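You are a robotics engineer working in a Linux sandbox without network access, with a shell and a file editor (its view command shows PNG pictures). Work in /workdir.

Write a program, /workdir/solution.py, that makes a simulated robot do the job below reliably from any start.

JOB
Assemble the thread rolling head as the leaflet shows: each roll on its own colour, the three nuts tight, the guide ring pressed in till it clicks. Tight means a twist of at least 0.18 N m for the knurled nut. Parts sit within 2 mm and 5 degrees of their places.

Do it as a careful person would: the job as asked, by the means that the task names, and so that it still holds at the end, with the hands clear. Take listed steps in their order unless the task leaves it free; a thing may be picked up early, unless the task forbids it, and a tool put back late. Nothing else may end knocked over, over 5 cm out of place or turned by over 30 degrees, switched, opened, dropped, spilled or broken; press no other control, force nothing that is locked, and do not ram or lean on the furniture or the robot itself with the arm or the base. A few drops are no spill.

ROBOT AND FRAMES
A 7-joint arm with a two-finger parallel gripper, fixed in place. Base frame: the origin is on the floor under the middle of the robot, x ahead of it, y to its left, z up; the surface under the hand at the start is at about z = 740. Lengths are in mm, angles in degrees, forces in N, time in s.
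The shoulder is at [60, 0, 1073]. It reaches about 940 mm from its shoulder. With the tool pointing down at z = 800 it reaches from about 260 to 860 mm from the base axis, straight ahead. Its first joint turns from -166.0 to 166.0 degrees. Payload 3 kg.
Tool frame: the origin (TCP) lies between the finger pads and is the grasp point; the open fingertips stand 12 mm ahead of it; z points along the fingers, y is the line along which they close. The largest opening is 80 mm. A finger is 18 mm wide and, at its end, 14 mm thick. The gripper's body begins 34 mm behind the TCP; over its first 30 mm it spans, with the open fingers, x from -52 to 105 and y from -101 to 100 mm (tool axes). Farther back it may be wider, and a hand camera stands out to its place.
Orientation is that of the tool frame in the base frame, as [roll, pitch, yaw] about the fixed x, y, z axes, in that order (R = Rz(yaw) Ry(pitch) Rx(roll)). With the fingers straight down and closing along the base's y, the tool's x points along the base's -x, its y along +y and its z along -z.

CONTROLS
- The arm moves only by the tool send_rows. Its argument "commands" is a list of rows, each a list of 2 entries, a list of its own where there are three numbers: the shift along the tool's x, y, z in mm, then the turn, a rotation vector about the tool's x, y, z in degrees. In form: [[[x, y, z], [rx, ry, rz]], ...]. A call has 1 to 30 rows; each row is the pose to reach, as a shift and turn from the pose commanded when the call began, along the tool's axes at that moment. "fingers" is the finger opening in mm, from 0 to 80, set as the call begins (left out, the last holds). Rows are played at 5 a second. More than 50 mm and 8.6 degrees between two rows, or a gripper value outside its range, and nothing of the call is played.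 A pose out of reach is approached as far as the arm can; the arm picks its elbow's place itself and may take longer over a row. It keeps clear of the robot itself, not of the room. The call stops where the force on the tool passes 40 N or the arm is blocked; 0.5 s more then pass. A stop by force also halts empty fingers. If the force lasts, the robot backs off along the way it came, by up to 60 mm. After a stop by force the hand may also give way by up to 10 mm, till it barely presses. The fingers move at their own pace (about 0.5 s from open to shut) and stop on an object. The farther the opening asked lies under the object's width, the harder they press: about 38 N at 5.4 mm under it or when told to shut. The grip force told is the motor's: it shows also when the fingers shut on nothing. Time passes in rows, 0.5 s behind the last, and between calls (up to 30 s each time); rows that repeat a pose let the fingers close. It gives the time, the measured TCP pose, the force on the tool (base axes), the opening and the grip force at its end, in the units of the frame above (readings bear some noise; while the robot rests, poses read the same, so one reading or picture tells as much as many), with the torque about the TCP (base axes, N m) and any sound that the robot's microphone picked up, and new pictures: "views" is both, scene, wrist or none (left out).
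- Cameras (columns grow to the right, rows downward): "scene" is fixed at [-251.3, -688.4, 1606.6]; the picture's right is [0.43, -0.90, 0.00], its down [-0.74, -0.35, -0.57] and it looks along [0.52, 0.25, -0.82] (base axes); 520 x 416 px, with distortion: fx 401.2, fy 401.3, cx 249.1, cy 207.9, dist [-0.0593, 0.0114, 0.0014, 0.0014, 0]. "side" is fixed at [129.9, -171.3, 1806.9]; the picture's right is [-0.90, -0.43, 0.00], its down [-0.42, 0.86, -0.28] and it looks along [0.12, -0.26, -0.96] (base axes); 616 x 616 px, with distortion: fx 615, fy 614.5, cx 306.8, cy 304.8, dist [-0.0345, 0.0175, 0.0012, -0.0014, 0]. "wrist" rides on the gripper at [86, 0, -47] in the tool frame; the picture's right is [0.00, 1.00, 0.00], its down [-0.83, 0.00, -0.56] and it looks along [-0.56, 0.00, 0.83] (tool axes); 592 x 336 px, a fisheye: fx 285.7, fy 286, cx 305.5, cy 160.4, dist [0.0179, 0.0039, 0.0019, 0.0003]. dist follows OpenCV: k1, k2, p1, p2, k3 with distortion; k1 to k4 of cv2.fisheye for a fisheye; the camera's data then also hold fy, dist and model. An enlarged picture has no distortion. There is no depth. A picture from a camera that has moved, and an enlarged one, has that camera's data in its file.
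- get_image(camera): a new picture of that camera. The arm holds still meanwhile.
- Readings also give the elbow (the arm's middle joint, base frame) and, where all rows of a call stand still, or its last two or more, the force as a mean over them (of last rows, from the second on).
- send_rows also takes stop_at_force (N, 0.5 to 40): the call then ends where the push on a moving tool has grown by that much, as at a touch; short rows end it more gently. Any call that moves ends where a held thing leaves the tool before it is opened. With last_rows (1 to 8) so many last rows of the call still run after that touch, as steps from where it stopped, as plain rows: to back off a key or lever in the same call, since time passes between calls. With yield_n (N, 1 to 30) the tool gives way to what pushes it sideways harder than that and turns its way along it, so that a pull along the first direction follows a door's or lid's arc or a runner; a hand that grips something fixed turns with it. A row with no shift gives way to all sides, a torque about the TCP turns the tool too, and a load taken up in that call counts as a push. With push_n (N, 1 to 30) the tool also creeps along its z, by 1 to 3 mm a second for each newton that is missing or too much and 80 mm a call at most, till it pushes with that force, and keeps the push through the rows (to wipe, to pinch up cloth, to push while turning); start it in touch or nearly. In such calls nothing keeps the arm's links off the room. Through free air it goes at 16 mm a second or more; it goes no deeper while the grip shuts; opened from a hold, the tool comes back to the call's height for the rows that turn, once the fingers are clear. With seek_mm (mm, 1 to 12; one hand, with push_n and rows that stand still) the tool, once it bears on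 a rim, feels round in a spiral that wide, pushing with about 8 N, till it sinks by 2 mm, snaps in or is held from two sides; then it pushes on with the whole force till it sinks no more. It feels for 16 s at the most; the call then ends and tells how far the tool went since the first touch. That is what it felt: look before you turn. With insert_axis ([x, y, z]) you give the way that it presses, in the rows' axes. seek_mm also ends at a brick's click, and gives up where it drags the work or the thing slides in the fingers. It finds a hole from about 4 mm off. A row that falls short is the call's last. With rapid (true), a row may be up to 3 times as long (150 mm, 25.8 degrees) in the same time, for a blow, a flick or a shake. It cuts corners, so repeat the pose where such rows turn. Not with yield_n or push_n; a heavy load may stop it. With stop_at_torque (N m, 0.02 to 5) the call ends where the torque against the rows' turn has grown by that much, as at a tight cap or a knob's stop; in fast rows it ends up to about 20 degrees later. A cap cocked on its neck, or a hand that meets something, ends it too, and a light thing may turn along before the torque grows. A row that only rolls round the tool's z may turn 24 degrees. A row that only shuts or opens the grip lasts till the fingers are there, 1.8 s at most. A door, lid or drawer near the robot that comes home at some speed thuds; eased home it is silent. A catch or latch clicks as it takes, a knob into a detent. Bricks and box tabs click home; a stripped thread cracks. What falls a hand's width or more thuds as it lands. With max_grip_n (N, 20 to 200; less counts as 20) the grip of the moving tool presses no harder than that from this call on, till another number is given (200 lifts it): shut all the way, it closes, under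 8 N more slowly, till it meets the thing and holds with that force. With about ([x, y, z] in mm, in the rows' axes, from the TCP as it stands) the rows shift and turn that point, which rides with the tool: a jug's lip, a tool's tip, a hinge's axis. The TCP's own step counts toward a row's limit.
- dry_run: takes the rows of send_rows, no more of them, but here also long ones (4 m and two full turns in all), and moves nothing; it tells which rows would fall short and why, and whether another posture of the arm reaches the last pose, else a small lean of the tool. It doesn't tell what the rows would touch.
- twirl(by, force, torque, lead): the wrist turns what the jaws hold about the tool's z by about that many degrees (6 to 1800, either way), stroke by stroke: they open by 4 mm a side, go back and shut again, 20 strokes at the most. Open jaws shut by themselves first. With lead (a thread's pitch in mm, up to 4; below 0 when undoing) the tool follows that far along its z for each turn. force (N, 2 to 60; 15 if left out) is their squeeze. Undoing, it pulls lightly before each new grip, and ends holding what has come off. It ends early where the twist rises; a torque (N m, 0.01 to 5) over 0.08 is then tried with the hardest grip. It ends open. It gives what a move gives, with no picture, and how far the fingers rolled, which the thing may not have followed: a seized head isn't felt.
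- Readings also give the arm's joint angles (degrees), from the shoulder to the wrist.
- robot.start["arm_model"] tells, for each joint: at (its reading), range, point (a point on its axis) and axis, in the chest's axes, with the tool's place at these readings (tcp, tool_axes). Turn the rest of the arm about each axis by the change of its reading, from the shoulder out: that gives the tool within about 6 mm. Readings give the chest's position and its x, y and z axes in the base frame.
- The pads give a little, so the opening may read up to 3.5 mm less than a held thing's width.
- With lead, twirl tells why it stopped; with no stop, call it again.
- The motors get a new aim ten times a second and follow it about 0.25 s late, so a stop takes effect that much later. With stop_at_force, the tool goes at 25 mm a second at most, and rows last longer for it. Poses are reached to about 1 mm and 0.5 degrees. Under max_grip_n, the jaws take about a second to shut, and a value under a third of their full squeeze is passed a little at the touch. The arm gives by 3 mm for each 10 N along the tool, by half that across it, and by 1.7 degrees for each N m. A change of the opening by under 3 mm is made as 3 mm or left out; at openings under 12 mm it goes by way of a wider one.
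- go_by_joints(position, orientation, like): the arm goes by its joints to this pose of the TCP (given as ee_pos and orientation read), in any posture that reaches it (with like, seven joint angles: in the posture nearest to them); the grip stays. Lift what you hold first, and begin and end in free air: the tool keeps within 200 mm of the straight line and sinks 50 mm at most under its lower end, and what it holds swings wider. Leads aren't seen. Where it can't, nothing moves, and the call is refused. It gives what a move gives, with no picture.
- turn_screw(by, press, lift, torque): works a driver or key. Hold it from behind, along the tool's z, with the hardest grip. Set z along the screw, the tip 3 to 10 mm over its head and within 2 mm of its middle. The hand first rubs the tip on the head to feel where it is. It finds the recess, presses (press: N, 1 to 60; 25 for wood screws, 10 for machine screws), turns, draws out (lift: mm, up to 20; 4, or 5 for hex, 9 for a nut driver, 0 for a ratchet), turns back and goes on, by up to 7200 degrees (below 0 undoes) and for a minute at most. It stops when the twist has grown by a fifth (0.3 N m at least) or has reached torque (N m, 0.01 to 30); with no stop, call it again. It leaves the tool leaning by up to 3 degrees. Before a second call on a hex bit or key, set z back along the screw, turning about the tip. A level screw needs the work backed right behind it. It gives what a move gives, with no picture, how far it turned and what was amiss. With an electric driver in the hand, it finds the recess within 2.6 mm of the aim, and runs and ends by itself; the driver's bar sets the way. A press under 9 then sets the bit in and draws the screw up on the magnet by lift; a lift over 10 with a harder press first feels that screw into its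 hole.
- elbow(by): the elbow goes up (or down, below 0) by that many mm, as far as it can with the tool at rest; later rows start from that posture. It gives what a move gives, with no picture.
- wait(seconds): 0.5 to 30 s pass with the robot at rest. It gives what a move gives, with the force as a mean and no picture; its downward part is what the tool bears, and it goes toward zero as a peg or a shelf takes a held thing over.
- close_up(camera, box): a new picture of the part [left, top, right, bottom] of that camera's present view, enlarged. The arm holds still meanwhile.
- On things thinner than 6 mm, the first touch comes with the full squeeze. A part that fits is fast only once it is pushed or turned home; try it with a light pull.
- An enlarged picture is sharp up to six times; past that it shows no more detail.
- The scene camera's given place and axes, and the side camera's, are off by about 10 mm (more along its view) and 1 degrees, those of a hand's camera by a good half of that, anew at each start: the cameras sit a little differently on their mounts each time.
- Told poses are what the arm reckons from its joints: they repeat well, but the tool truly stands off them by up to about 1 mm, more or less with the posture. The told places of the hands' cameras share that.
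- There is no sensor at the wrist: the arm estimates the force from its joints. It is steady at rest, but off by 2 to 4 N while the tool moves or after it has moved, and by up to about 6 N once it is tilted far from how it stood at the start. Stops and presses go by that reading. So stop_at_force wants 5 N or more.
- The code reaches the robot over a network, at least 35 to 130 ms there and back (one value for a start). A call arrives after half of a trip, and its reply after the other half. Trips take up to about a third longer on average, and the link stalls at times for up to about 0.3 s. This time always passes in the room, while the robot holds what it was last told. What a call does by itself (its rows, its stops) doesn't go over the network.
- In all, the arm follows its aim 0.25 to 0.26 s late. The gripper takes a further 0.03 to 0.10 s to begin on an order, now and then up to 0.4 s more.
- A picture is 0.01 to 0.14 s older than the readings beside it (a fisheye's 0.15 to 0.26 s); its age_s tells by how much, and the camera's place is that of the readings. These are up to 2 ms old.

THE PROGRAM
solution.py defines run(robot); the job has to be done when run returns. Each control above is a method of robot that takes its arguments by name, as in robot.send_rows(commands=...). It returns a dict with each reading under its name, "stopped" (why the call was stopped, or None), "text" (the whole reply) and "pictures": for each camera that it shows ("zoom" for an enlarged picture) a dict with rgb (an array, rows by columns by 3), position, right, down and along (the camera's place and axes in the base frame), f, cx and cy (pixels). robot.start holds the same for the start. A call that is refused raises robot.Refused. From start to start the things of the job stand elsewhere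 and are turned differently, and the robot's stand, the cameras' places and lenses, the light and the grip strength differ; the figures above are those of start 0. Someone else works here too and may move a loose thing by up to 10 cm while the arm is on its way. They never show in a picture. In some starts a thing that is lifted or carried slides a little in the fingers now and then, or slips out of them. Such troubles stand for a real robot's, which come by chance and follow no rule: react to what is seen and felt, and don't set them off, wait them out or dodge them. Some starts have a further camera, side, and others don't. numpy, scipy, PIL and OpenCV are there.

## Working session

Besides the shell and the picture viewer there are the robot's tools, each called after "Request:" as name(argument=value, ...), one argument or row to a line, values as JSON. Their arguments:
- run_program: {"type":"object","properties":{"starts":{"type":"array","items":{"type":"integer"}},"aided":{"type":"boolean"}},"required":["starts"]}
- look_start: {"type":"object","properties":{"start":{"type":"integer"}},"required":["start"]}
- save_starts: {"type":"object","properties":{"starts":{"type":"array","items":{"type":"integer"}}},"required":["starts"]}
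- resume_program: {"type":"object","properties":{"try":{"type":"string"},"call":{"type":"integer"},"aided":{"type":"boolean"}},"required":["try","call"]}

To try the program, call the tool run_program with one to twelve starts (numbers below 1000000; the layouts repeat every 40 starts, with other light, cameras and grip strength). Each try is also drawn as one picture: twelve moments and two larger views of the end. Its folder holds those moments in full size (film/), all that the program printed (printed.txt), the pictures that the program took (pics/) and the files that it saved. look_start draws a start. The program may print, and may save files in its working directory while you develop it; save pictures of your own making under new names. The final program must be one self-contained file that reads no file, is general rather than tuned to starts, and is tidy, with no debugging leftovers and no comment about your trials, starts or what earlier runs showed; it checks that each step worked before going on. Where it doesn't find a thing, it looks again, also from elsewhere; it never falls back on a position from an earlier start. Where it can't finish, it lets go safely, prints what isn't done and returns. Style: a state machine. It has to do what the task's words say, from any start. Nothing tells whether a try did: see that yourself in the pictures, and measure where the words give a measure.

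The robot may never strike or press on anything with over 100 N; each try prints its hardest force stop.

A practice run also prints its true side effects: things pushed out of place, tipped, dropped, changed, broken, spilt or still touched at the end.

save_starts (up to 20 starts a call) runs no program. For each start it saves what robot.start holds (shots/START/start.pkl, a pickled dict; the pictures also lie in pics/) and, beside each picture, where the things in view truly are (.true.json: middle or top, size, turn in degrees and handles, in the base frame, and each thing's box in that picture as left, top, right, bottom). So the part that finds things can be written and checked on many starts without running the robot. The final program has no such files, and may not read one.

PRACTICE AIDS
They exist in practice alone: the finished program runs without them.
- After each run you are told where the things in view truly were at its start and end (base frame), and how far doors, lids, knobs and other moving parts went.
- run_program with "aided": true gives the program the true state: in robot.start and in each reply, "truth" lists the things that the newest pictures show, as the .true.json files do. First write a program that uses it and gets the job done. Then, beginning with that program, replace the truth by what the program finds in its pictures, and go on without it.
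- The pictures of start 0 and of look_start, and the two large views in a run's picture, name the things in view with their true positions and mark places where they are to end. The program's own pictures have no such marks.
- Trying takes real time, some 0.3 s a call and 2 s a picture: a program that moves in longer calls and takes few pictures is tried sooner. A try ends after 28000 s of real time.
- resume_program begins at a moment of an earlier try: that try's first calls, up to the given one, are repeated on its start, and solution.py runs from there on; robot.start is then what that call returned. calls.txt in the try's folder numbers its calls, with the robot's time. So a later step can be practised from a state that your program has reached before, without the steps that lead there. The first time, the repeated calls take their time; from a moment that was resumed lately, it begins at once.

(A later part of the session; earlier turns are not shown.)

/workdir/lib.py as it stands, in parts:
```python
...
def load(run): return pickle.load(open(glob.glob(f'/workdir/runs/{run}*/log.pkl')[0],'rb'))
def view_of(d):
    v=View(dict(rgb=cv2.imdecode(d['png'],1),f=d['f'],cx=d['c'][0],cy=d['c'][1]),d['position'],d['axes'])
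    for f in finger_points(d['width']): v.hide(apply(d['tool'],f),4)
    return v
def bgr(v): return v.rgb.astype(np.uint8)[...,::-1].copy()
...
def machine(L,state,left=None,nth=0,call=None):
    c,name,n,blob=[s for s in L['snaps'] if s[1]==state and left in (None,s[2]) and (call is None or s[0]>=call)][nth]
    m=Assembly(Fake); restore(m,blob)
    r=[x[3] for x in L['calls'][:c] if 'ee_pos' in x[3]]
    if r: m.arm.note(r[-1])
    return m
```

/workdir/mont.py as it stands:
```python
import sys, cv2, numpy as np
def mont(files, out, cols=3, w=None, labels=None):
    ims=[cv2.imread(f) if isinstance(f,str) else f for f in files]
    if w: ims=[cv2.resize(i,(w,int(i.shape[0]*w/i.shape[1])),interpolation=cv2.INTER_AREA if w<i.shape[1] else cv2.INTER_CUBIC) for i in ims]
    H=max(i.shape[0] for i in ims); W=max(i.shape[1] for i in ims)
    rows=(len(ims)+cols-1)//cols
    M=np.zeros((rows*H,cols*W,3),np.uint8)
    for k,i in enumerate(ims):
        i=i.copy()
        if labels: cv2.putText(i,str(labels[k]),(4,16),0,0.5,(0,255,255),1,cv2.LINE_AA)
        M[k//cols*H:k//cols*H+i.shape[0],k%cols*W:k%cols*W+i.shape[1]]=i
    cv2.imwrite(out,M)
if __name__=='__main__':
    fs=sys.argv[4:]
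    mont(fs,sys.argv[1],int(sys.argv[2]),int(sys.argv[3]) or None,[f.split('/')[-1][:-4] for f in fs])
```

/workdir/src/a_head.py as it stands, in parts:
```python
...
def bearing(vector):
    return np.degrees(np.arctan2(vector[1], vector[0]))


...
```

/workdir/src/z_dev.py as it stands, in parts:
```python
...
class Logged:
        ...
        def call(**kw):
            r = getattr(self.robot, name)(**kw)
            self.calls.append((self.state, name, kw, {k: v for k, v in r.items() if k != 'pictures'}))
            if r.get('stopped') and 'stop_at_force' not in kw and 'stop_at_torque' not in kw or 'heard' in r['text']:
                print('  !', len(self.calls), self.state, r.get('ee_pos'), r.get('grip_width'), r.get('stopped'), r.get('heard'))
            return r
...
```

```bash
cd /workdir && sed -n 1,330p src/f_machine.py
```

```text
# ---------------------------------------------------------------- the job

CRUISE_HEIGHT = 195.0   # of the hand over the bench
THREAD_PITCH = 1.25
TIGHT_TWIST = 0.24      # N m
STROKE = (165.0, -70.0)     # the headings between which the hand turns a nut
FIRM_TURN = 60.0        # the last turn on a seated nut, long enough for the fingers to slip
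RIGHTING_LEAN = 22      # the lean with which a fallen part is taken, to be swung upright
PATIENCE = 100          # states to pass through for one part; a setback counts as several
HEADINGS = np.arange(-90, 181, 10)


@dataclass(eq=False)
class Step:
    """One part to fit: where it is to end, and the level at which it first meets the head."""
    kind: Kind
    seat: np.ndarray
    mouth: float


def leaflet_steps(body):
    def steps(kinds, circle, first, foot, mouth):
        return [Step(kind, body @ pose(polar(circle, first + 120 * i, foot)), body[2, 3] + mouth)
                for i, kind in enumerate(kinds)]

    spindle_top = SPINDLE.height - SEAT_DEPTH
    plate_top = SLEEVE.height + PLATE_THICKNESS
    boss_top = SLEEVE.height + PLATE.height
    return (steps(3 * [SPINDLE], SEAT_CIRCLE, 0, -SEAT_DEPTH, 0)
            + steps(3 * [BUSH], SEAT_CIRCLE, 0, 0, spindle_top)
            + steps(ROLLS, SEAT_CIRCLE, 0, 0, spindle_top)
            + steps(3 * [SLEEVE], STUD_CIRCLE, 60, 0, STUD_LENGTH)
            + steps([PLATE], 0, 0, SLEEVE.height, STUD_LENGTH)
            + steps(3 * [NUT], STUD_CIRCLE, 60, plate_top, STUD_LENGTH)
            + steps([RING], 0, 0, boss_top - RING.shoulder + 0.3, boss_top))


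@dataclass
class Grasp:
    """A way to take a part near its top."""
    part: Part
    heading: float
    lean: float = 0.0
    bank: float = 0.0
    cost: float = 0.0

    @cached_property
    def tool(self):
        part, kind = self.part, self.part.kind
        place = apply(part.frame, (kind.height - kind.grip_depth / 2) * Z)
        tips = part.top - kind.grip_depth if part.upright else max(place[2] - 12, part.outline[:, 2].min() + 1.5)
        cos, sin, _ = polar(1, abs(self.lean))
        return hand_pose(np.r_[place[:2], tips + FINGERTIP * cos + 9 * sin], self.heading, self.lean, self.bank)

    def onto(self, part):
        """The same grasp for the part as it has been measured anew."""
        heading = self.heading
        if not part.upright and part.tilt < 135:
            heading += wrap(bearing(part.frame[:3, 2]) - azimuth(part.middle) - heading, 180)
        return replace(self, part=part, heading=heading)


def grasps(part):
    """The ways to take the part; the more that remains to be done after one, the more it costs."""
    if part.upright:
        ways, ideal = [(0, part, heading) for heading in HEADINGS], 0
    elif part.tilt > 135:
        ways, ideal = [(0, part, heading) for heading in HEADINGS], RIGHTING_LEAN
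    else:
        away = bearing(part.frame[:3, 2]) - azimuth(part.middle)
        other_way = (25, part) if part.kind.collar else (0, part.end_for_end())
        ways, ideal = [(0, part, wrap(away + 135) + 45), (*other_way, wrap(away - 45) + 45)], RIGHTING_LEAN
    for bank in (0, 6, -6, 12, -12, 18, -18)[:3 if part.kind is PLATE else None]:
        for lean in sorted((0, -10, 10, -20, 16, RIGHTING_LEAN, -25, 26, -30, -35, -40), key=lambda lean: abs(lean - ideal)):
            detour = (8 if part.upright else 25) * bool(lean != ideal or bank) + abs(lean - ideal) / 3 + abs(bank)
            yield from (Grasp(way, heading, lean, bank, cost + detour) for cost, way, heading in ways if -100 <= heading <= 190)


class Assembly:
    """The state machine: each state is a method that gives the next state, or None at the end."""

    def __init__(self, robot):
        self.robot = robot
        self.arm = Arm(robot)
        self.overviews = self.overview_pictures()
        self.body = self.bench = None
        self.steps = leaflet_steps(np.eye(4))
        self.doubts = []        # places at which a part could not be taken
        self.part = None        # the part that the hand is after, or holds
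        self.held = None        # its frame in the tool's, while it is held
        self.grasp = None       # the tool's pose for taking it
        self.opening = 80.0
        self.yaw = self.short = 0   # see plan_fit
        self.begin_step()

    def begin_step(self):
        self.patience = PATIENCE
        self.setbacks = 0
        self.placed = False     # whether the part was felt to go into its place
        self.thread = NUT.rest  # how far a nut still stands over its seat
        self.tight = False

    @property
    def step(self):
        return self.steps[0]

    def run(self):
        state = self.find_head
        while state:
            self.patience -= 1
            try:
                state = state() if self.patience > 0 else self.give_up()
            except (Trouble, self.robot.Refused) as trouble:
                print(f"{state.__name__}: {trouble}")
                self.setbacks += 1
                self.patience -= 4
                state = self.recover if self.patience > 0 and self.steps else None
        if self.steps:
            print("Not done; still to be fitted:", ", ".join(step.kind.name for step in self.steps))
        else:
            print("The head is assembled.")

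    # ------------------------------------------------------------ getting about

    def travel(self, goal, **options):
        """Goes to the goal over the top of everything on the bench."""
        def waypoint(tool, z):
            radius = apart(tool[:3, 3], SHOULDER)
            inward = polar(np.clip(radius, 360, 740) - radius, azimuth(tool[:3, 3]))
            return shifted(at_height(tool, max(z, tool[2, 3])), inward)

        if self.held is None:
            self.arm.unwind()
        for z in BENCH_Z + CRUISE_HEIGHT + np.arange(0, 150, 30):
            route = [at_height(self.arm.aim, max(z, self.arm.aim[2, 3])), waypoint(self.arm.aim, z),
                     waypoint(goal, z), at_height(goal, max(z, goal[2, 3]))]
            poses = [tool for leg in zip(route, route[1:]) for tool in between(*leg)]
            if not self.bench or min(self.bench.leaflet_gap(apply(tool, HAND)).min() for tool in poses) > 15:
                break
        self.arm.move(*route, goal, **options)

    def rise(self):
        """Goes straight up to the height of travel."""
        self.arm.move(at_height(self.arm.aim, max(self.arm.aim[2, 3], BENCH_Z + CRUISE_HEIGHT)))

    def look_at(self, target, heading, span, half, leans=(-20, -10, 0, 10, -30)):
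        """A picture of the target with the first of the leans that is in reach, or None."""
        for lean in leans:
            tool = viewing_pose(target, heading, lean, span)
            if reachable(tool) and not (self.bench and self.bench.room(tool, 80)[1] < 20):
                self.travel(tool, fingers=80)
                return self.arm.look(target, half)
        return None

    # ------------------------------------------------------------ getting to know the bench

    def overview_pictures(self):
        """The fixed cameras' pictures; after these, new ones with the arm elsewhere."""
        yield from (View(picture) for name, picture in self.robot.start["pictures"].items() if name != "wrist")
        for around in (0, -45, -90, 45, 90):
            yield self.look_at(SHOULDER * [1, 1, 0] + polar(560, around, BENCH_Z), 0, 480, 165)
            yield View(self.robot.get_image(camera="scene")["pictures"]["scene"])

    def find_head(self):
        for view in filter(None, self.overviews):
            self.body = find_body(view, BENCH_Z + FACE_HEIGHT, (-500, -1000), (1000, 1000))
            if self.body is not None:
                return self.calibrate
        return self.give_up

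    def calibrate(self):
        """Measures the head's pose and the hand camera's mount from views of the coloured seats."""
        sightings = []
        for heading, lean, span in ((0, -20, 300), (0, -30, 200), (-90, -10, 190), (0, 5, 200), (100, -10, 190),
                                    (50, -20, 200), (-45, 0, 200), (150, 0, 200)):
            centre = self.body[:3, 3]
            view = self.look_at(centre, heading, span, 130 if span > 250 else 100, (lean,))
            body = view and find_body(view, centre[2], centre - 110, centre + 110)
            if body is not None:
                self.body = body
                pixels = [seat_pixel(view, apply(body, polar(SEAT_CIRCLE, 120 * i)), colour)
                          for i, colour in enumerate(COLOURS)]
                if all(pixel is not None for pixel in pixels):
                    sightings.append((view, self.arm.tool, np.array(pixels)))
            elif view and not sightings:
                break
            if len(sightings) == 5:
                break
        if len(sightings) < 3:
            raise Trouble("the coloured seats are not seen well")
        mount, body, misfit = solve_mount(sightings, self.body)
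        print("  calibration", len(sightings), round(misfit, 2), body[:3, 3].round(1))
        if misfit > 2:
            raise Trouble("the views of the seats disagree")
        self.arm.mount, self.body = mount, body
        self.bench = Bench(body)
        self.steps = leaflet_steps(body)
        return self.survey

    def bench_views(self, rounds):
        """Pictures that cover the bench; each further round takes them from other sides."""
        lookouts = ([(-25, across, 0) for across in (345, 115, -115, -345)],
                    [(70, across, 60) for across in (-460, -230, 0, 230, 460)],
                    [(-110, across, -60) for across in (520, 300, 0, -300, -520)])
        for forward, across, aside in (lookout for index in rounds for lookout in lookouts[index]):
            target = apply(self.body, [forward, across, -FACE_HEIGHT])
            heading = wrap(bearing(self.body[:3, 0]) + 180 - azimuth(target) + aside)
            view = self.look_at(target, np.clip(heading, -90, 150), 430, 160)
            if view:
                yield view

    def survey(self):
        """Maps the bench, until the leaflet and all the parts are seen."""
        views = []
        for index in range(3):
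            views += self.bench_views([index])
            for view in views:
                self.bench.map_ground(view)
            mapped = self.bench.map_fixtures()
            for view in views:
                self.bench.observe(view)
            if mapped and not any(self.missing(kind) for kind in KINDS):
                break
        self.bench.map_clutter()
        print("  survey", index, mapped, len(self.bench.loose))
        return self.choose

    def doubt(self, part):
        return sum(apart(part.middle, place) < 10 for place in self.doubts)

    def missing(self, kind):
        """Whether fewer parts of this kind are known than are still needed."""
        known = sum(part.kind is kind and self.doubt(part) < 3 for part in self.bench.loose)
        return known < sum(step.kind is kind for step in self.steps)

    def search_views(self):
        """Pictures round the place under the hand, and then of the whole bench."""
        place = at_height(self.arm.tool, self.bench.z)[:3, 3]
        for heading in np.roll((0, 120, -80), self.setbacks):
            view = self.look_at(place, heading, 330, 160)
            if view:
                yield view
        yield from self.bench_views(range(3))

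    def search(self):
        """Looks for a part that is not where it was thought to be."""
        kind = self.step.kind
        for view in self.search_views():
            self.bench.observe(view, kind)
            if not self.missing(kind):
                return self.choose
        if any(part.kind is kind for part in self.bench.loose):
            return self.choose
        self.patience -= PATIENCE // 3
        raise Trouble(f"no {kind.name} is seen")

    # ------------------------------------------------------------ picking up

    def choose(self):
        parts = [part for part in self.bench.loose if part.kind is self.step.kind]
        if not parts:
            return self.search
        self.part = min(parts, key=lambda part: (self.doubt(part), not part.upright, apart(part.middle, self.body[:3, 3])))
        return self.approach

    def plan_grasp(self):
        """The cheapest grasp, and the opening for it, that leaves room round the hand."""
        best, plan = -np.inf, None
        favourite = (20, 130, -70)[self.doubt(self.part) % 3]
        for grasp in grasps(self.part):
            if 46 - grasp.cost < best or not all(reachable(shifted(grasp.tool, rise * Z)) for rise in (0, 100, 170)):
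                continue
            for slack in (16, 9):
                opening = self.part.kind.width + slack
                if self.bench.height_over(grasp.tool, opening) < 0:
                    continue
                fingers, hand = self.bench.room(grasp.tool, opening, self.part)
                merit = (3 * min(fingers, 6) + min(hand, 20) + slack / 2 - grasp.cost
                         - abs(grasp.heading - favourite) / (60 if favourite == 20 else 12))
                if fingers > 0.5 and hand > 5 and merit > best:
                    best, plan = merit, (grasp, opening)
        if plan is None:
            raise Trouble(f"there is no room to take the {self.part.kind.name}")
        return plan

    def approach(self):
        """Goes over the part and measures from close by where it is."""
        bench, kind = self.bench, self.part.kind
        grasp, self.opening = self.plan_grasp()
        part = grasp.part
        self.travel(at_height(grasp.tool, part.top + FINGERTIP + 40), fingers=self.opening)
        view = self.arm.look(part.middle, 165 if kind is PLATE else 130)
        edges = Edges(view)
        if part.upright:
            match, frame = edges.fit_standing(kind, part.frame)
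        else:
            spins = (turn(Z, angle) for angle in range(-12, 13, 4))
            match, frame = edges.fit_fallen(kind, [swung(part.frame, spin, part.middle) for spin in spins])
        print(f"  near {match:.2f}", (frame - part.frame)[:2, 3].round(1), round(grasp.heading), grasp.lean, grasp.bank, round(part.tilt))
        if match < 0.3:
            raise Trouble(f"the {kind.name} is not where it was")
        bench.forget(self.part)
        bench.observe(view)
        self.part = Part(kind, frame)
        bench.enter(self.part)
        self.grasp = grasp.onto(self.part).tool
        return self.grip if min(bench.room(self.grasp, self.opening, self.part)) > -0.5 else self.approach

    def grip(self):
        arm, part = self.arm, self.part
        above = at_height(self.grasp, part.top + FINGERTIP + 12)
        arm.move(above)
        if arm.lower(above[2, 3] - self.grasp[2, 3], 10, 4):
            raise Trouble("the fingers met something")
        arm.fingers(0)
        if not self.fits_fingers():
            raise Trouble(f"the fingers do not hold the {part.kind.name}")
        self.held = np.linalg.inv(arm.tool) @ part.frame
        self.held[1, 3] = 0
        self.bench.forget(part)
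        return self.carry if self.held_upright() else self.relay

    def fits_fingers(self):
        return self.arm.shut and -4.5 < self.arm.width - self.part.kind.width < 1.5

    def holding(self):
        return self.held is not None and self.fits_fingers()

    def held_upright(self):
        """Whether the held part stands upright under an upright hand."""
```

```bash
cd /workdir && sed -n 330,620p src/f_machine.py
```

```text
        """Whether the held part stands upright under an upright hand."""
        return angle_between(self.held[:3, 2], -Z) < 5

    def plan_lean(self):
        """The lean, and the tool's height, that set the held part down most nearly upright."""
        options = []
        hand = np.vstack([HAND, *finger_points(self.opening)])
        for lean in range(-70, 41):
            tool = pose(np.zeros(3), hand_axes(0, lean))
            part = Part(self.part.kind, tool @ self.held)
            foot = part.outline[:, 2].min()
            drop = max(foot - apply(tool, hand)[:, 2].min() + 1.5, 0)
            rest = 90 * round(part.tilt / 90)
            options.append((drop > 3.5 or abs(part.tilt - rest) > 22, rest, abs(part.tilt - rest), lean, drop - foot))
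        return min(options)[-2:]

    def set_down(self):
        """Puts the held part on the nearest free place in easy reach."""
        arm, bench, kind = self.arm, self.bench, self.part.kind
        lean, height = self.plan_lean()
        spots = bench.grid[::10, ::10].reshape(-1, 3)
        spots = spots[(abs(apart(spots, SHOULDER) - 555) < 175) & bench.cells(bench.bare, spots)]
        spots = spots[bench.gap(spots + Z) > kind.extent + 30]
        rim = polar(kind.extent + 25, np.arange(0, 360, 20))
        tools = (hand_pose(spot + height * Z, heading, lean) for heading in (0, 40, -40, 80, -80)
                 for spot in sorted(spots, key=lambda spot: apart(spot, arm.tool[:3, 3]))
                 if bench.cells(bench.bare, spot + rim).all())
        for tool in tools:
            in_reach = reachable(tool) and reachable(at_height(tool, BENCH_Z + CRUISE_HEIGHT))
            if in_reach and min(bench.room(tool, self.opening)) > 12:
                break
        else:
            raise Trouble("there is no free place on the bench")
        print("  set down", lean, round(height, 1), tool[:3, 3].round(), round(heading_of(tool)))
        self.travel(shifted(tool, 12 * Z))
        arm.lower(12.5, 7, 1.5)
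        frame, self.held = tool @ self.held, None
        arm.fingers(self.opening)
        arm.move(shifted(arm.aim, 45 * Z))
        return Part(kind, frame)

    def relay(self):
        """Sets a part that the upright hand could not take down where and as it can."""
        stood = self.part.upright
        self.part = self.set_down()
        if not stood:
            return self.search
        self.bench.enter(self.part)
        return self.approach

    # ------------------------------------------------------------ fitting

    def seated_tool(self, yaw):
        """The tool pose at which the held part sits in its place, turned there by yaw."""
        return self.step.seat @ pose(np.zeros(3), turn(Z, yaw)) @ np.linalg.inv(self.held)

    def plan_fit(self):
        """Chooses the turn of the part in its place, and how far short of it the fingers have to let go."""
        kind = self.part.kind
        best = -np.inf
        for yaw in range(0, 360, 120 if kind is PLATE else 5):
            tool = self.seated_tool(yaw)
            heading = heading_of(tool)
            if not (-100 <= heading <= 190 and reachable(tool)):
                continue
            for short in range(0, 20, 2):
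                fingers, hand = self.bench.room(shifted(tool, short * Z), kind.width + 5)
                merit = min(fingers, 6) + min(hand, 15) / 3 - short - abs(heading - 20) / 60
                if kind is PLATE or fingers > 1 and hand > 5:
                    if merit > best:
                        best, self.yaw, self.short = merit, yaw, short
                    break
        if best == -np.inf:
            raise Trouble(f"there is no room to fit the {kind.name}")

    def over_mouth(self, gap):
        return shifted(self.seated_tool(self.yaw), (self.step.mouth + gap - self.step.seat[2, 3]) * Z)

    def carry(self):
        self.plan_fit()
        self.travel(self.over_mouth(self.body[2, 3] + STUD_LENGTH + 15 - self.step.mouth))
        return self.align

    def measure_hold(self):
        """Looks how the part lies in the fingers now."""
        arm, kind = self.arm, self.part.kind
        if not self.holding():
            raise Trouble(f"the {kind.name} has slipped out")
        frame = arm.tool @ self.held
        edges = Edges(arm.look(frame[:3, 3], 165 if kind is PLATE else 100 if kind.radius > 15 else 75))
        x, y, z = arm.tool[:3, :3].T
        spins = (Z,) if kind is PLATE else ()
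        _, found = edges.search(kind, [frame], (np.cross(y, Z),), 2.5)
        match, found = edges.refine(kind, found, (np.cross(y, Z), y), spins)
        tilted = [swung(shifted(frame, -5 * Z), turn(y, tilt), arm.tool[:3, 3]) for tilt in range(-12, 13, 3)]
        _, slid = edges.search(kind, tilted, (np.cross(y, Z), Z), 8)
        slid_match, slid = edges.refine(kind, slid, (x, y, z), (y, *spins))
        self.report(edges, kind, frame, found, match)
        self.report(edges, kind, frame, slid, slid_match)
        if slid_match > match + 0.08:
            match, found = slid_match, slid
        if match < 0.3:
            raise Trouble(f"the {kind.name} is not seen in the fingers")
        self.held = np.linalg.inv(arm.tool) @ found

    def align(self):
        self.measure_hold()
        self.plan_fit()
        self.arm.move(self.over_mouth(15), self.over_mouth(3))
        return self.insert

    def insert(self):
        """Lowers the part into its place, feeling for the way in where it stops short."""
        arm, kind = self.arm, self.part.kind
        stop = self.seated_tool(self.yaw)[2, 3] + self.short + kind.rest
        arm.clicked = False
        arm.lower(arm.tool[2, 3] - stop + (0 if self.short else 1.5), 8)
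        print("  left", round(arm.tool[2, 3] - stop, 1), arm.reply["force"], "short", self.short)
        if self.holding() and arm.tool[2, 3] - stop > 1.5:
            arm.feel_in(4, 10)
            print("  seek left", round(arm.tool[2, 3] - stop, 1), arm.reply["force"], arm.reply["text"].split("\n")[-1])
        if self.holding() and arm.tool[2, 3] - stop > 1.5:
            raise Trouble(f"the {kind.name} does not go in")
        self.placed, self.held = self.holding(), None
        arm.fingers(kind.width + 6)
        return self.tighten if kind is NUT else self.withdraw

    def withdraw(self):
        self.arm.move(at_height(self.arm.aim, self.body[2, 3] + 100))
        return self.press if self.step.kind is RING and not self.arm.clicked else self.check

    def regrip_nut(self, height):
        """Takes the nut anew, at this height over its seat, with the wrist wound back for a stroke."""
        arm = self.arm
        place = apply(self.step.seat, (height + NUT.height - NUT.grip_depth + FINGERTIP) * Z)
        stopped = arm.play(3 * [arm.aim] + [hand_pose(place, heading_of(arm.aim))], fingers=NUT.width + 8)
        if stopped or arm.roll(heading_of(arm.aim) - STROKE[0] - 8, 23) or arm.roll(8, 8):
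            raise Trouble("the hand met something at the nut")
        arm.fingers(0)
        if not self.fits_fingers():
            raise Trouble("the nut is not on its stud")

    def turn_nut(self, degrees, pace, **options):
        """Turns the nut, following its thread; gives the reason for a stop and the angle turned."""
        before = heading_of(self.arm.aim)
        stopped = self.arm.roll(degrees, pace, np.clip(self.thread, 0, THREAD_PITCH * degrees / 360), **options)
        turned = before - heading_of(self.arm.aim)
        self.thread -= THREAD_PITCH * turned / 360
        print("  stroke", round(turned), round(self.thread, 2), self.arm.reply["moment"], self.arm.reply["force"], self.arm.width, stopped and stopped[:90])
        return stopped, turned

    def tighten(self):
        """Runs the nut down; it is tight once the twist is met at once and the fingers have slipped on it."""
        stroke = STROKE[0] - STROKE[1]
        while self.thread > -3:
            self.regrip_nut(max(self.thread, 0))
            if self.thread > 0.5 + THREAD_PITCH * stroke / 360:
                self.turn_nut(stroke, 23, stop_at_torque=1.5 * TIGHT_TWIST)
            else:
                stopped, turned = self.turn_nut(stroke - FIRM_TURN, 8, stop_at_torque=TIGHT_TWIST)
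                _, slipped = self.turn_nut(FIRM_TURN, 3)
                self.tight = bool(stopped) and turned < 45 and slipped > FIRM_TURN / 2 and self.thread < 0
                if self.tight:
                    self.arm.fingers(NUT.width + 8)
                    return self.withdraw
            self.patience -= 1
            if self.patience < 0:
                break
        raise Trouble("the nut does not get tight")

    def press(self):
        """Presses the ring home with the fingertips, harder and harder until it clicks."""
        arm = self.arm
        over = apply(self.step.seat, (RING.height + FINGERTIP + 14) * Z)
        arm.move(hand_pose(over, heading_of(arm.aim)), fingers=16)
        if not arm.lower(17, 7, 1.5):
            raise Trouble("the ring is not in the plate")
        contact = arm.aim
        for squeeze in (5, 7, 8.5, 10, 11.5, 13):
            stopped = arm.play([halfway(arm.aim, shifted(contact, -squeeze * Z), share) for share in (0.33, 0.67, 1)])
            print("  press", round(arm.tool[2, 3] - over[2] + 14, 1), arm.reply["force"], arm.clicked)
            if stopped or arm.clicked or arm.reply["force"][2] > 33:
                break
        arm.move(shifted(contact, 10 * Z), at_height(contact, self.body[2, 3] + 100))
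        arm.fingers(60)
        if not arm.clicked:
            raise Trouble("the ring does not click")
        return self.check

    def height_in_place(self):
        """How far the part stands over its seat, or None where it is not seen there."""
        kind, seat = self.step.kind, self.step.seat
        view = self.arm.look(apply(seat, kind.height * Z), 130 if kind is PLATE else 70)
        self.bench.hide_pins(view, seat[2, 3] + kind.height)
        match, found = Edges(view).fit_seated(kind, seat)
        print(f"  check {match:.2f}", (found[:3, 3] - seat[:3, 3]).round(1))
        return found[2, 3] - seat[2, 3] if match > 0.4 else None

    def check(self):
        """Looks whether the part is in its place, from a second side if need be."""
        arm, step = self.arm, self.step
        height = self.height_in_place()
        if height is None or abs(height) > 2.5:
            over = np.r_[step.seat[:2, 3], self.body[2, 3] + 115]
            arm.move(hand_pose(over, 110 if heading_of(arm.aim) < 50 else -10), fingers=80)
            height = self.height_in_place()
        if height is None and not self.placed:
            print(f"check: the {step.kind.name} is not in its place")
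            self.thread = NUT.rest
            return self.search
        height = height or 0.0
        self.part = Part(step.kind, shifted(step.seat, height * Z))
        if step.kind is RING and not arm.clicked:
            return self.press
        if step.kind is NUT and (height > 2.5 or not self.tight):
            self.thread = max(self.thread, min(height, NUT.rest))
            return self.resume_nut
        if height > 2.5:
            print(f"check: the {step.kind.name} stands {height:.0f} mm too high")
            self.placed = False
            self.bench.enter(self.part)
            return self.approach
        self.bench.fitted.append(Part(step.kind, step.seat))
        self.steps.pop(0)
        self.begin_step()
        return self.choose if self.steps else self.finish

    def resume_nut(self):
        """Goes back to a nut that stands on its stud but is not yet tight."""
        arm = self.arm
        grasp = Grasp(Part(NUT, shifted(self.step.seat, max(self.thread, 0) * Z)), heading_of(arm.aim))
        arm.move(shifted(grasp.tool, 15 * Z), fingers=NUT.width + 8)
        if arm.lower(15, 10, 4):
            raise Trouble("the fingers met something")
        return self.tighten

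    # ------------------------------------------------------------ setbacks and endings

    def let_go(self):
        """Opens the fingers a little if they are shut, and rises clear."""
        if self.arm.shut:
            self.arm.fingers(self.arm.width + 8)
        self.held = None
        self.rise()

    def recover(self):
        """Gets the hand clear after a setback and decides how to go on."""
        if self.bench is None:
            return self.find_head
        if self.holding():
            self.rise()
            return self.carry if self.held_upright() and self.setbacks % 2 else self.relay
        at_seat = apart(self.arm.tool[:3, 3], self.step.seat[:3, 3]) < 25
        self.let_go()
        if self.part in self.bench.loose:
            self.doubts.append(self.part.middle)
            self.bench.forget(self.part)
        if at_seat:
            self.arm.move(at_height(self.arm.aim, self.body[2, 3] + 100), fingers=60)
            return self.check
        return self.search

    def give_up(self):
        self.patience = 0
        if self.holding():
            self.set_down()
        self.let_go()

    def finish(self):
        self.rise()


def run(robot):
    Assembly(robot).run()
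```

```bash
cd /workdir && cat src/z_dev.py lib.py sh.py res.py; ls runs
```

```text
import pickle, traceback, base64, zlib, sys, time


class Logged:
    def __init__(self, robot):
        self.robot, self.start, self.Refused = robot, robot.start, robot.Refused
        self.calls = []
        self.state = ''

    def __getattr__(self, name):
        def call(**kw):
            r = getattr(self.robot, name)(**kw)
            self.calls.append((self.state, name, kw, {k: v for k, v in r.items() if k != 'pictures'}))
            if r.get('stopped') and 'stop_at_force' not in kw and 'stop_at_torque' not in kw or 'heard' in r['text']:
                print('  !', len(self.calls), self.state, r.get('ee_pos'), r.get('grip_width'), r.get('stopped'), r.get('heard'))
            return r
        return call


DEV_TEXT = 330
STOP_AT = None
RESUME = None


def snapshot(m):
    def enc(o):
        if isinstance(o, Part): return ('Part', o.kind.name, o.frame, o.sureness)
        if isinstance(o, Step): return ('Step', o.kind.name, o.seat, o.mouth)
        if isinstance(o, list): return [enc(x) for x in o]
        return o
    d = {k: enc(v) for k, v in m.__dict__.items() if k not in ('robot', 'arm', 'bench', 'overviews') and not callable(v)}
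    b = m.bench and {k: enc(v) for k, v in m.bench.__dict__.items() if k not in ('grid', 'clutter_gap', 'clutter')}
    return zlib.compress(pickle.dumps((d, b, m.arm.mount, (m.arm.shut, m.arm.clicked))))


def restore(m, blob):
    K = {k.name: k for k in KINDS}
    def dec(o):
        if isinstance(o, tuple) and isinstance(o[0], str) and o[0] == 'Part': return Part(K[o[1]], o[2], o[3])
        if isinstance(o, tuple) and isinstance(o[0], str) and o[0] == 'Step': return Step(K[o[1]], o[2], o[3])
        if isinstance(o, list): return [dec(x) for x in o]
        return o
    d, b, m.arm.mount, (m.arm.shut, m.arm.clicked) = pickle.loads(zlib.decompress(blob))
    m.__dict__.update({k: dec(v) for k, v in d.items()})
    if b:
        m.bench = Bench(m.body)
        m.bench.__dict__.update({k: dec(v) for k, v in b.items()})
        m.bench.map_clutter()
        for p in m.bench.loose:
            if m.part is not None and p.kind is m.part.kind and np.allclose(p.frame, m.part.frame): m.part = p


def report(self, edges, kind, frame, found, match):
    t = self.arm.tool
    d = t[:3, :3].T @ (found[:3, 3] - frame[:3, 3])
    w = t[:3, :3].T @ Rotation.from_matrix(found[:3, :3] @ frame[:3, :3].T).as_rotvec(degrees=True)
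    print(f'  inhand {match:.2f}', d.round(2), w.round(1), 'w', self.arm.width)


Assembly.report = report


def run(robot):
    log = Logged(robot)
    views, snaps = [], []
    if RESUME:
        log.start = dict(robot.get_image(camera='wrist'))
        log.start.update({k: v for k, v in robot.wait(seconds=0.5).items() if k != 'pictures'})
    m = Assembly(log)
    look = m.arm.look
    def logged_look(*a, **k):
        v = look(*a, **k)
        views.append(dict(call=len(log.calls), state=log.state, png=cv2.imencode('.png', v.rgb.astype(np.uint8))[1], f=v.focal, c=v.centre,
                          position=v.position, axes=v.axes, tool=m.arm.tool, width=m.arm.width, held=m.held,
                          kind=m.part and m.part.kind.name, frame=m.part and m.part.frame, seat=m.steps[0].seat if m.steps else None))
        return v
    m.arm.look = logged_look
    first = 'find_head'
    if RESUME:
        first, blob = RESUME
        restore(m, base64.b85decode(blob))
    out = open('dev.txt', 'w'); real = sys.stdout; sys.stdout = out
    names = [n for n in STATES if hasattr(Assembly, n)]
    def wrapped(name):
        f = getattr(Assembly, name)
        def g():
            log.state = name
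            snaps.append((len(log.calls), name, len(m.steps), snapshot(m)))
            if name in LOUD: print(f'{name} c{len(log.calls)} t{m.arm.reply["time_s"]:.0f}', m.steps[0].kind.name if m.steps else '', flush=True)
            if STOP_AT and STOP_AT(name, m): raise SystemExit
            return f(m)
        g.__name__ = name
        return g
    for n in names: setattr(m, n, wrapped(n))
    if RESUME: m.find_head = getattr(m, first)
    try:
        m.run()
    except SystemExit:
        pass
    except Exception:
        traceback.print_exc(file=sys.stdout, limit=-3)
    print('END', 'steps left', len(m.steps))
    sys.stdout = real; out.close()
    print(''.join([l[:110] + '\n' for l in open('dev.txt').read().split('\n') if l and not l.startswith(('  ', 'choose', 'survey', 'finish', 'recover', 'The head', 'carry: the arm did not get there (stopped')) or l.startswith('  !') and 'sank' not in l and 'snap' not in l][-8:]), end='')
    pickle.dump(dict(calls=log.calls, views=views, snaps=snaps, truth=robot.start.get('truth')), open('log.pkl', 'wb'))


STATES = 'find_head calibrate survey choose search approach grip relay carry align insert withdraw tighten press check resume_nut finish recover give_up'.split()
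LOUD = ('survey', 'choose', 'relay', 'search', 'recover', 'finish')
import pickle,sys,time,json,glob,build
exec(build.src)
np.set_printoptions(suppress=True,linewidth=170,precision=2)
from mont import mont
def overlay(v,kind,frame,size=None,px=450,label=None):
    p,t=visible_edges(kind,frame,v); uv=v.project(apply(frame,p))
    c=(uv.min(0)+uv.max(0))/2 if len(uv) else v.centre; h=size or (int(np.abs(uv-c).max()*1.15+12) if len(uv) else 200)
    k=px/(2*h); M=np.array([[k,0,px/2-k*c[0]],[0,k,px/2-k*c[1]]])
    im=cv2.warpAffine(v.rgb.astype(np.uint8)[...,::-1].copy(),M,(px,px),flags=cv2.INTER_CUBIC)
    for q in uv@M[:,:2].T+M[:,2]: cv2.circle(im,tuple(np.round(q*16).astype(int)),16,(255,0,255),-1,cv2.LINE_AA,4)
    if label: cv2.putText(im,label,(3,14),0,0.42,(0,255,255),1,cv2.LINE_AA)
    return im
def truth(s): return json.load(open(f'shots/{s}/pics/000_scene.true.json'))['things']
KN={k.name:k for k in KINDS}
def load(run): return pickle.load(open(glob.glob(f'/workdir/runs/{run}*/log.pkl')[0],'rb'))
def view_of(d):
    v=View(dict(rgb=cv2.imdecode(d['png'],1),f=d['f'],cx=d['c'][0],cy=d['c'][1]),d['position'],d['axes'])
    for f in finger_points(d['width']): v.hide(apply(d['tool'],f),4)
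    return v
def bgr(v): return v.rgb.astype(np.uint8)[...,::-1].copy()
def dots(im,v,kind,frame,col=(255,0,255)):
    p,t=visible_edges(kind,frame,v)
    for q in v.project(apply(frame,p)): cv2.circle(im,tuple(np.round(q*16).astype(int)),18,col,-1,cv2.LINE_AA,4)
    return im
exec(open('/workdir/src/z_dev.py').read().replace('def run(robot)','def dev_run(robot)').replace('Assembly.report = report',''))
class Fake:
    Refused=Exception
    start=dict(pictures=dict(wrist={}),ee_pos=[0,0,0],orientation=[0,0,0],grip_width=80)
def machine(L,state,left=None,nth=0,call=None):
    c,name,n,blob=[s for s in L['snaps'] if s[1]==state and left in (None,s[2]) and (call is None or s[0]>=call)][nth]
    m=Assembly(Fake); restore(m,blob)
    r=[x[3] for x in L['calls'][:c] if 'ee_pos' in x[3]]
    if r: m.arm.note(r[-1])
    return m
import sys,glob,re
run=sys.argv[1]; a=int(sys.argv[2]) if len(sys.argv)>2 else 0; b=int(sys.argv[3]) if len(sys.argv)>3 else 9999
c=0
for l in open(glob.glob(f'runs/{run}*/dev.txt')[0]):
    m=re.search(r'(?: c|! )(\d+) ',l)
    if m: c=int(m[1])
    if a<=c<=b: print(l.rstrip()[:170])
"""res.py RUN state steps_left [nth] [extra...]: builds solution.py to resume there; prints the call number"""
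import sys,pickle,glob,base64,build
run,state,left=sys.argv[1:4]; rest=sys.argv[4:]
nth=int(rest.pop(0)) if rest and rest[0].lstrip('-').isdigit() else 0
f=glob.glob(f'/workdir/runs/{run}*/log.pkl')[0]
L=pickle.load(open(f,'rb'))
c,name,n,blob=[s for s in L['snaps'] if s[1]==state and s[2]==int(left)][nth]
src=build.src+'\n\n'+open('src/z_dev.py').read()+f'\nRESUME = ({name!r}, {base64.b85encode(blob)!r})\n'
for e in rest: src+='\n\n'+open(f'src/{e}.py').read()
open('solution.py','w').write(src)
print(f.split('/')[-2],'call',c+L.get('base',0))
002_start0
003_start6
004_start0
005_start0
006_start11
006_start14
006_start17
006_start2
006_start4
006_start5
007_start2
008_start2
009_start2
010_start2
011_start2
012_start0
012_start1
012_start3
012_start5
013_start0
013_start1
013_start3
013_start4
013_start5
013_start6
014_start6
015_start4
016_start10
016_start11
016_start12
016_start13
016_start14
016_start15
016_start16
016_start18
016_start6
016_start7
016_start8
016_start9
```

```bash
cd /workdir && python3 sh.py 016_start8 | grep -v stroke | tail -75 | cut -c1-140
```

```text
  near 0.67 [-0.1  0.1] 100 0 0 0
  inhand 0.54 [-0.01 -0.07 -0.  ] [0. 0. 0.] w 25.1
  inhand 0.53 [ 0.52 -0.09 -0.3 ] [-0.   0.2 -0. ] w 25.1
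  left -0.4 [-0.9, -0.5, 2.4] short 0
  check 0.48 [-0.1 -0.1  0.3]
choose c394 t751 knurled nut
  near 0.68 [0.1 0.2] 20 0 0 0
  ! 401 carry [636.2, 311.1, 933.8] 0.0 stopped in row 15: the held thing left the tool; the commanded pose is now the measured one thud
carry: the arm did not get there (stopped in row 15: the held thing left the tool; the commanded pose is now the measured one)
recover c401 t766 knurled nut
search c403 t768 knurled nut
choose c408 t778 knurled nut
  near 0.65 [0.  0.7] 100 26 6 0
relay c414 t798 knurled nut
  set down 26 24.5 [649. 180. 764.] 0
  near 0.61 [ 0.1 -2.4] 30 0 0 5
relay c425 t821 knurled nut
  set down 3 22.6 [689. 180. 762.] 0
  near 0.63 [ 2.3 -1.2] 30 0 0 4
  inhand 0.27 [ 0.19 -0.48 -0.01] [0. 0. 0.] w 25.0
  inhand 0.31 [-3.43 -0.92  1.92] [ 0.  -3.6  0. ] w 25.0
align: the knurled nut is not seen in the fingers
recover c436 t843 knurled nut
relay c437 t845 knurled nut
  set down 2 23.2 [489. 320. 762.] 0
  near 0.61 [1.6 0.2] 10 0 0 4
  inhand 0.26 [ 0.89 -0.33 -0.01] [0. 0. 0.] w 24.8
  inhand 0.33 [-1.92 -1.06  1.56] [ 0.  -1.5 -0. ] w 24.8
align: the knurled nut is not seen in the fingers
recover c448 t864 knurled nut
  inhand 0.28 [ 1.2  -0.96 -0.01] [0. 0. 0.] w 24.8
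  inhand 0.32 [-2.94 -0.91  2.07] [ 0.  -3.5 -0. ] w 24.8
align: the knurled nut is not seen in the fingers
recover c451 t868 knurled nut
relay c452 t870 knurled nut
  set down 1 22.0 [489. 320. 761.] 0
  near 0.62 [ 0.9 -1.3] 10 0 0 4
  inhand 0.24 [ 0.33 -0.39 -0.  ] [0. 0. 0.] w 24.6
  inhand 0.31 [-3.78 -0.88  2.05] [ 0.  -3.9 -0. ] w 24.6
align: the knurled nut is not seen in the fingers
recover c463 t888 knurled nut
  inhand 0.25 [ 0.35 -0.45 -0.  ] [0. 0. 0.] w 24.6
  inhand 0.31 [-3.06 -1.03  1.71] [ 0. -3. -0.] w 24.6
align: the knurled nut is not seen in the fingers
recover c466 t892 knurled nut
relay c467 t894 knurled nut
  set down 1 22.2 [489. 320. 761.] 0
  near 0.62 [ 1.2 -1. ] 10 0 0 4
  inhand 0.25 [ 0.06 -0.61 -0.  ] [0. 0. 0.] w 25.0
  inhand 0.29 [-2.61 -1.04  1.48] [ 0.  -1.3  0. ] w 25.0
align: the knurled nut is not seen in the fingers
recover c478 t912 knurled nut
  inhand 0.26 [ 0.09 -0.52 -0.  ] [0. 0. 0.] w 24.8
  inhand 0.30 [-3.01 -0.99  1.78] [ 0.  -1.6  0. ] w 24.8
align: the knurled nut is not seen in the fingers
recover c481 t916 knurled nut
relay c482 t918 knurled nut
  set down 0 22.5 [489. 320. 762.] 0
  near 0.62 [0.6 0.3] 10 0 0 4
  inhand 0.26 [ 0.13 -0.52 -0.  ] [0. 0. 0.] w 25.0
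  inhand 0.26 [-4.64 -0.58  2.63] [ 0.  -4.3  0. ] w 25.0
align: the knurled nut is not seen in the fingers
recover c493 t936 knurled nut
  inhand 0.26 [ 0.04 -0.5  -0.  ] [0. 0. 0.] w 25.0
  inhand 0.29 [-3.1  -0.96  1.71] [-0.  -2.8 -0. ] w 25.0
align: the knurled nut is not seen in the fingers
recover c496 t940 knurled nut
relay c497 t942 knurled nut
  set down 1 23.0 [489. 320. 762.] 0
  near 0.61 [ 1.  -0.7] 10 0 0 4
  inhand 0.25 [ 0.22 -0.41 -0.  ] [0. 0. 0.] w 24.6
  inhand 0.28 [-5.08 -0.59  3.  ] [ 0.  -4.1 -0. ] w 24.6
align: the knurled nut is not seen in the fingers
Not done; still to be fitted: knurled nut, guide ring
END steps left 2
```

```bash
cd /workdir && python3 sh.py 016_start9 | tail -30 | cut -c1-140; echo ------; python3 sh.py 016_start18 | grep -v stroke | tail -30 | cut -c1-140
```

```text
approach: there is no room to take the spacer sleeve
recover c254 t509 spacer sleeve
search c255 t511 spacer sleeve
choose c262 t529 spacer sleeve
approach: there is no room to take the spacer sleeve
recover c262 t529 spacer sleeve
search c263 t531 spacer sleeve
choose c289 t581 spacer sleeve
approach: there is no room to take the spacer sleeve
recover c289 t581 spacer sleeve
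search c290 t583 spacer sleeve
choose c323 t650 spacer sleeve
approach: there is no room to take the spacer sleeve
recover c323 t650 spacer sleeve
search c324 t651 spacer sleeve
choose c357 t721 spacer sleeve
approach: there is no room to take the spacer sleeve
recover c357 t721 spacer sleeve
search c358 t722 spacer sleeve
choose c391 t788 spacer sleeve
approach: there is no room to take the spacer sleeve
recover c391 t788 spacer sleeve
search c392 t790 spacer sleeve
search: no spacer sleeve is seen
recover c431 t867 spacer sleeve
search c432 t869 spacer sleeve
choose c465 t939 spacer sleeve
approach: there is no room to take the spacer sleeve
Not done; still to be fitted: spacer sleeve, head plate, knurled nut, knurled nut, knurled nut, guide ring
END steps left 6
------
choose c322 t627 knurled nut
  near 0.71 [-0.1  0.1] 20 0 0 0
  ! 329 carry [749.9, -5.5, 861.4] 0.0 stopped in row 4: the held thing left the tool; the commanded pose is now the measured one None
carry: the arm did not get there (stopped in row 4: the held thing left the tool; the commanded pose is now the measured one)
recover c329 t640 knurled nut
search c331 t642 knurled nut
choose c334 t649 knurled nut
  near 0.72 [ 0.1 -0.4] 20 0 0 0
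  inhand 0.54 [ 0.08 -0.13 -0.  ] [0. 0. 0.] w 24.4
  inhand 0.56 [ 0.48 -0.13 -0.19] [-0.   0.2  0. ] w 24.4
  left -0.3 [-2.0, -1.5, 4.8] short 0
  check 0.55 [ 0.2  0.2 -0.2]
choose c406 t788 knurled nut
approach: there is no room to take the knurled nut
recover c406 t788 knurled nut
search c407 t789 knurled nut
choose c413 t804 knurled nut
approach: there is no room to take the knurled nut
recover c413 t804 knurled nut
search c414 t806 knurled nut
choose c420 t822 knurled nut
approach: there is no room to take the knurled nut
recover c420 t822 knurled nut
search c421 t824 knurled nut
search: no knurled nut is seen
recover c454 t891 knurled nut
search c455 t893 knurled nut
search: no knurled nut is seen
Not done; still to be fitted: knurled nut, guide ring
END steps left 2
```

```bash
cd /workdir && cat > t_v.py <<'E'
"""t_v.py RUN call [call...] : montage of the logged views at/after these calls"""
from lib import *
L=load(sys.argv[1]); ims=[]
for c in map(int,sys.argv[2:]):
    d=[d for d in L['views'] if d['call']>=c][0]; v=view_of(d); im=bgr(v)
    cv2.putText(im,f"{d['call']} {d['state']}",(5,20),0,0.7,(0,255,255),2); ims.append(cv2.resize(im,(480,480),interpolation=cv2.INTER_AREA))
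while len(ims)%min(3,len(ims)): ims.append(ims[0]*0)
n=min(3,len(ims))
cv2.imwrite('v/a.png',np.vstack([np.hstack(ims[i:i+n]) for i in range(0,len(ims),n)]))
E
python3 - <<'E'
from lib import *
L=load('016_start8')
print([(d['call'],d['state']) for d in L['views'] if d['call']>390][:14])
E
python3 t_v.py 016_start8 403 409 418 426 432 445; ls runs/016_start8 runs/016_start8/film | head -40
```

```text
[(394, 'check'), (397, 'approach'), (406, 'search'), (408, 'search'), (411, 'approach'), (422, 'approach'), (431, 'approach'), (436, 'align'), (443, 'approach'), (448, 'align'), (451, 'align'), (458, 'approach'), (463, 'align'), (466, 'align')]
runs/016_start8:
calls.txt
dev.txt
film
film.png
log.pkl
pics
printed.txt
solution.py

runs/016_start8/film:
00_0s.png
01_36s.png
02_78s.png
03_119s.png
04_166s.png
05_236s.png
06_299s.png
07_417s.png
08_585s.png
09_723s.png
10_845s.png
11_961s.png
```

View /workdir/v/a.png

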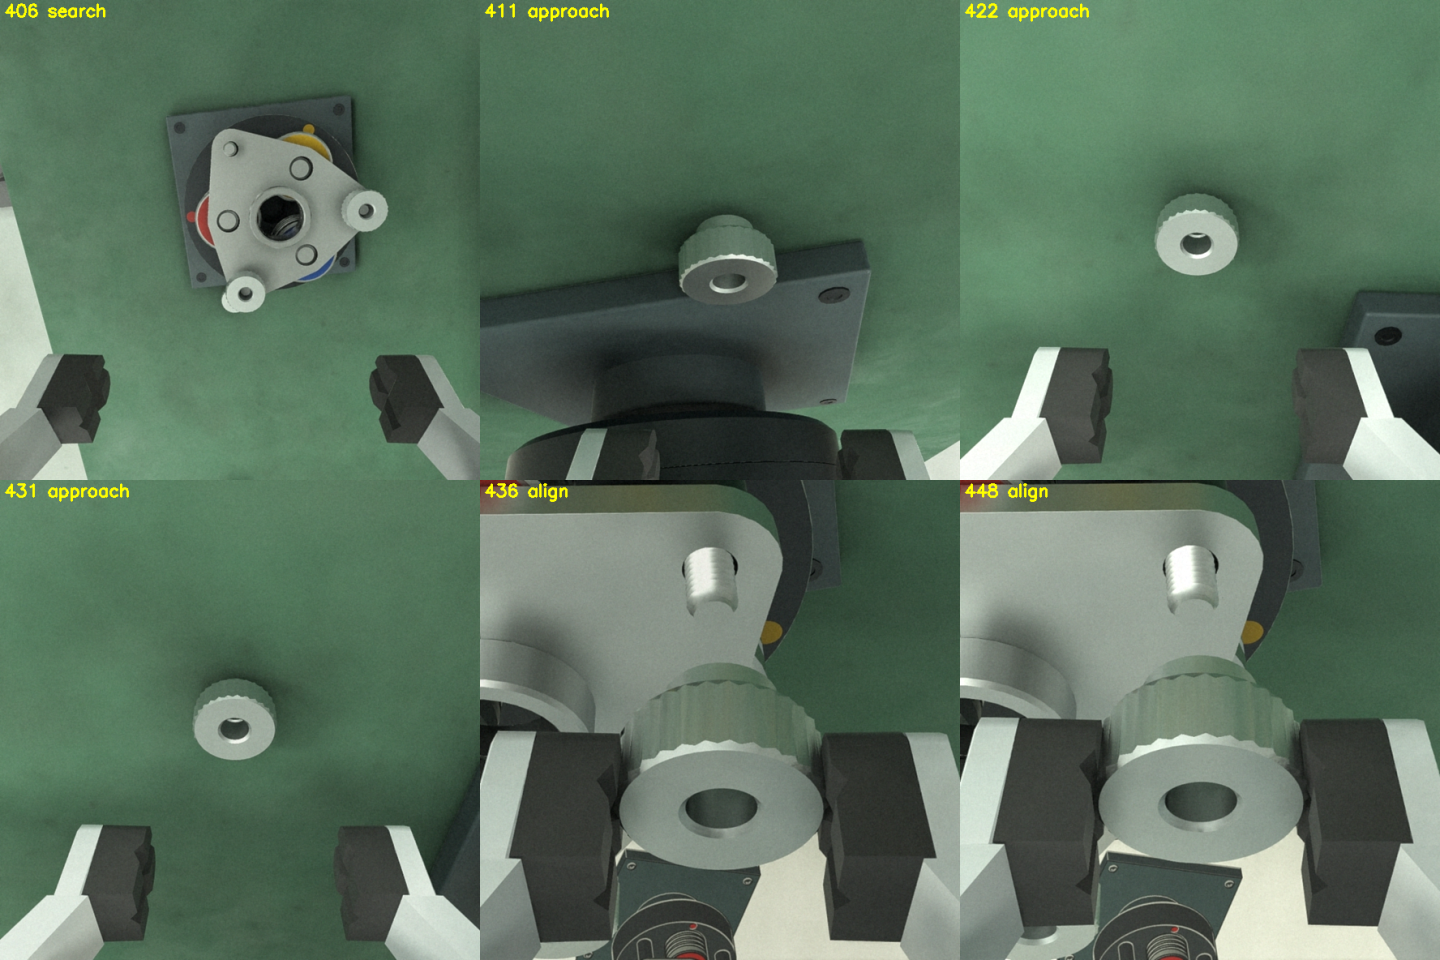

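```bash
cd /workdir && python3 sh.py 016_start18 | grep -v -e stroke -e inhand -e left -e check -e near| cut -c1-150 | head -40; python3 - <<'E'
from lib import *
L=load('016_start18')
print([(d['call'],d['state']) for d in L['views'] if d['call']>400][:14])
m=machine(L,'approach',2)
print([(p.kind.name,p.middle,round(p.tilt),p.sureness) for p in m.bench.loose], m.body[:3,3], bearing(m.body[:3,0]))
print([(t['name'],t['centre']) for t in L['truth'] if 'nut' in t['name']])
E
python3 t_v.py 016_start18 20 408 412 416 420 424; tail -30 runs/016_start18/printed.txt | cut -c1-200
```

```text
  calibration 5 0.37 [549.7 310.1 809.5]
survey c13 t24 roll spindle
  survey 0 True 17
choose c22 t41 roll spindle
choose c34 t64 roll spindle
  ! 44 insert [566.2, 281.3, 835.8] 13.3 stopped in row 2: it sank and bears again, or is held from two sides; the commanded pose is now the measured 
choose c47 t86 roll spindle
relay c52 t96 roll spindle
  set down 22 42.0 [490. 530. 782.] 0
choose c68 t125 bronze bush
choose c80 t147 bronze bush
choose c92 t169 bronze bush
choose c105 t195 red thread roll
choose c117 t218 blue thread roll
relay c122 t228 blue thread roll
  set down 10 25.2 [530. 490. 765.] 0
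choose c139 t262 yellow thread roll
choose c152 t290 spacer sleeve
choose c164 t315 spacer sleeve
choose c177 t342 spacer sleeve
choose c190 t370 head plate
  ! 200 insert [549.4, 310.4, 858.9] 38.7 stopped in row 2: it sank and bears again, or is held from two sides; the commanded pose is now the measured
insert: the head plate does not go in
recover c200 t392 head plate
insert: the head plate does not go in
recover c206 t416 head plate
relay c207 t417 head plate
  set down 1 23.8 [610. 130. 763.] 0
  ! 216 grip [613.0, 129.6, 759.3] 43.0 stopped in row 1: the force on the tool passed its limit at 40 N (the readings are from after the stop); the c
grip: the fingers do not hold the head plate
recover c216 t433 head plate
search c218 t436 head plate
choose c220 t438 head plate
choose c234 t465 knurled nut
recover c240 t475 knurled nut
search c242 t477 knurled nut
choose c245 t484 knurled nut
choose c322 t627 knurled nut
recover c329 t640 knurled nut
search c331 t642 knurled nut
[(406, 'check'), (411, 'search'), (413, 'search'), (417, 'search'), (420, 'search'), (423, 'search'), (426, 'search'), (429, 'search'), (431, 'search'), (433, 'search'), (435, 'search'), (437, 'search'), (439, 'search'), (441, 'search')]
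[('guide ring', array([505.39,  82.73, 749.58]), 0, np.float64(0.7914897079273919)), ('knurled nut', array([508.76, 184.51, 752.48]), 90, np.float64(0.30201055928634535))] [549.7  310.07 809.48] -179.91514170905864
[('knurled nut', [604.0, 11.0, 748.0]), ('knurled nut', [498.0, 191.0, 748.0]), ('knurled nut', [751.0, -5.0, 748.0])]
search c414 t806 knurled nut
approach: there is no room to take the knurled nut
search c421 t824 knurled nut
search: no knurled nut is seen
search c455 t893 knurled nut
search: no knurled nut is seen
Not done; still to be fitted: knurled nut, guide ring
END steps left 2
```

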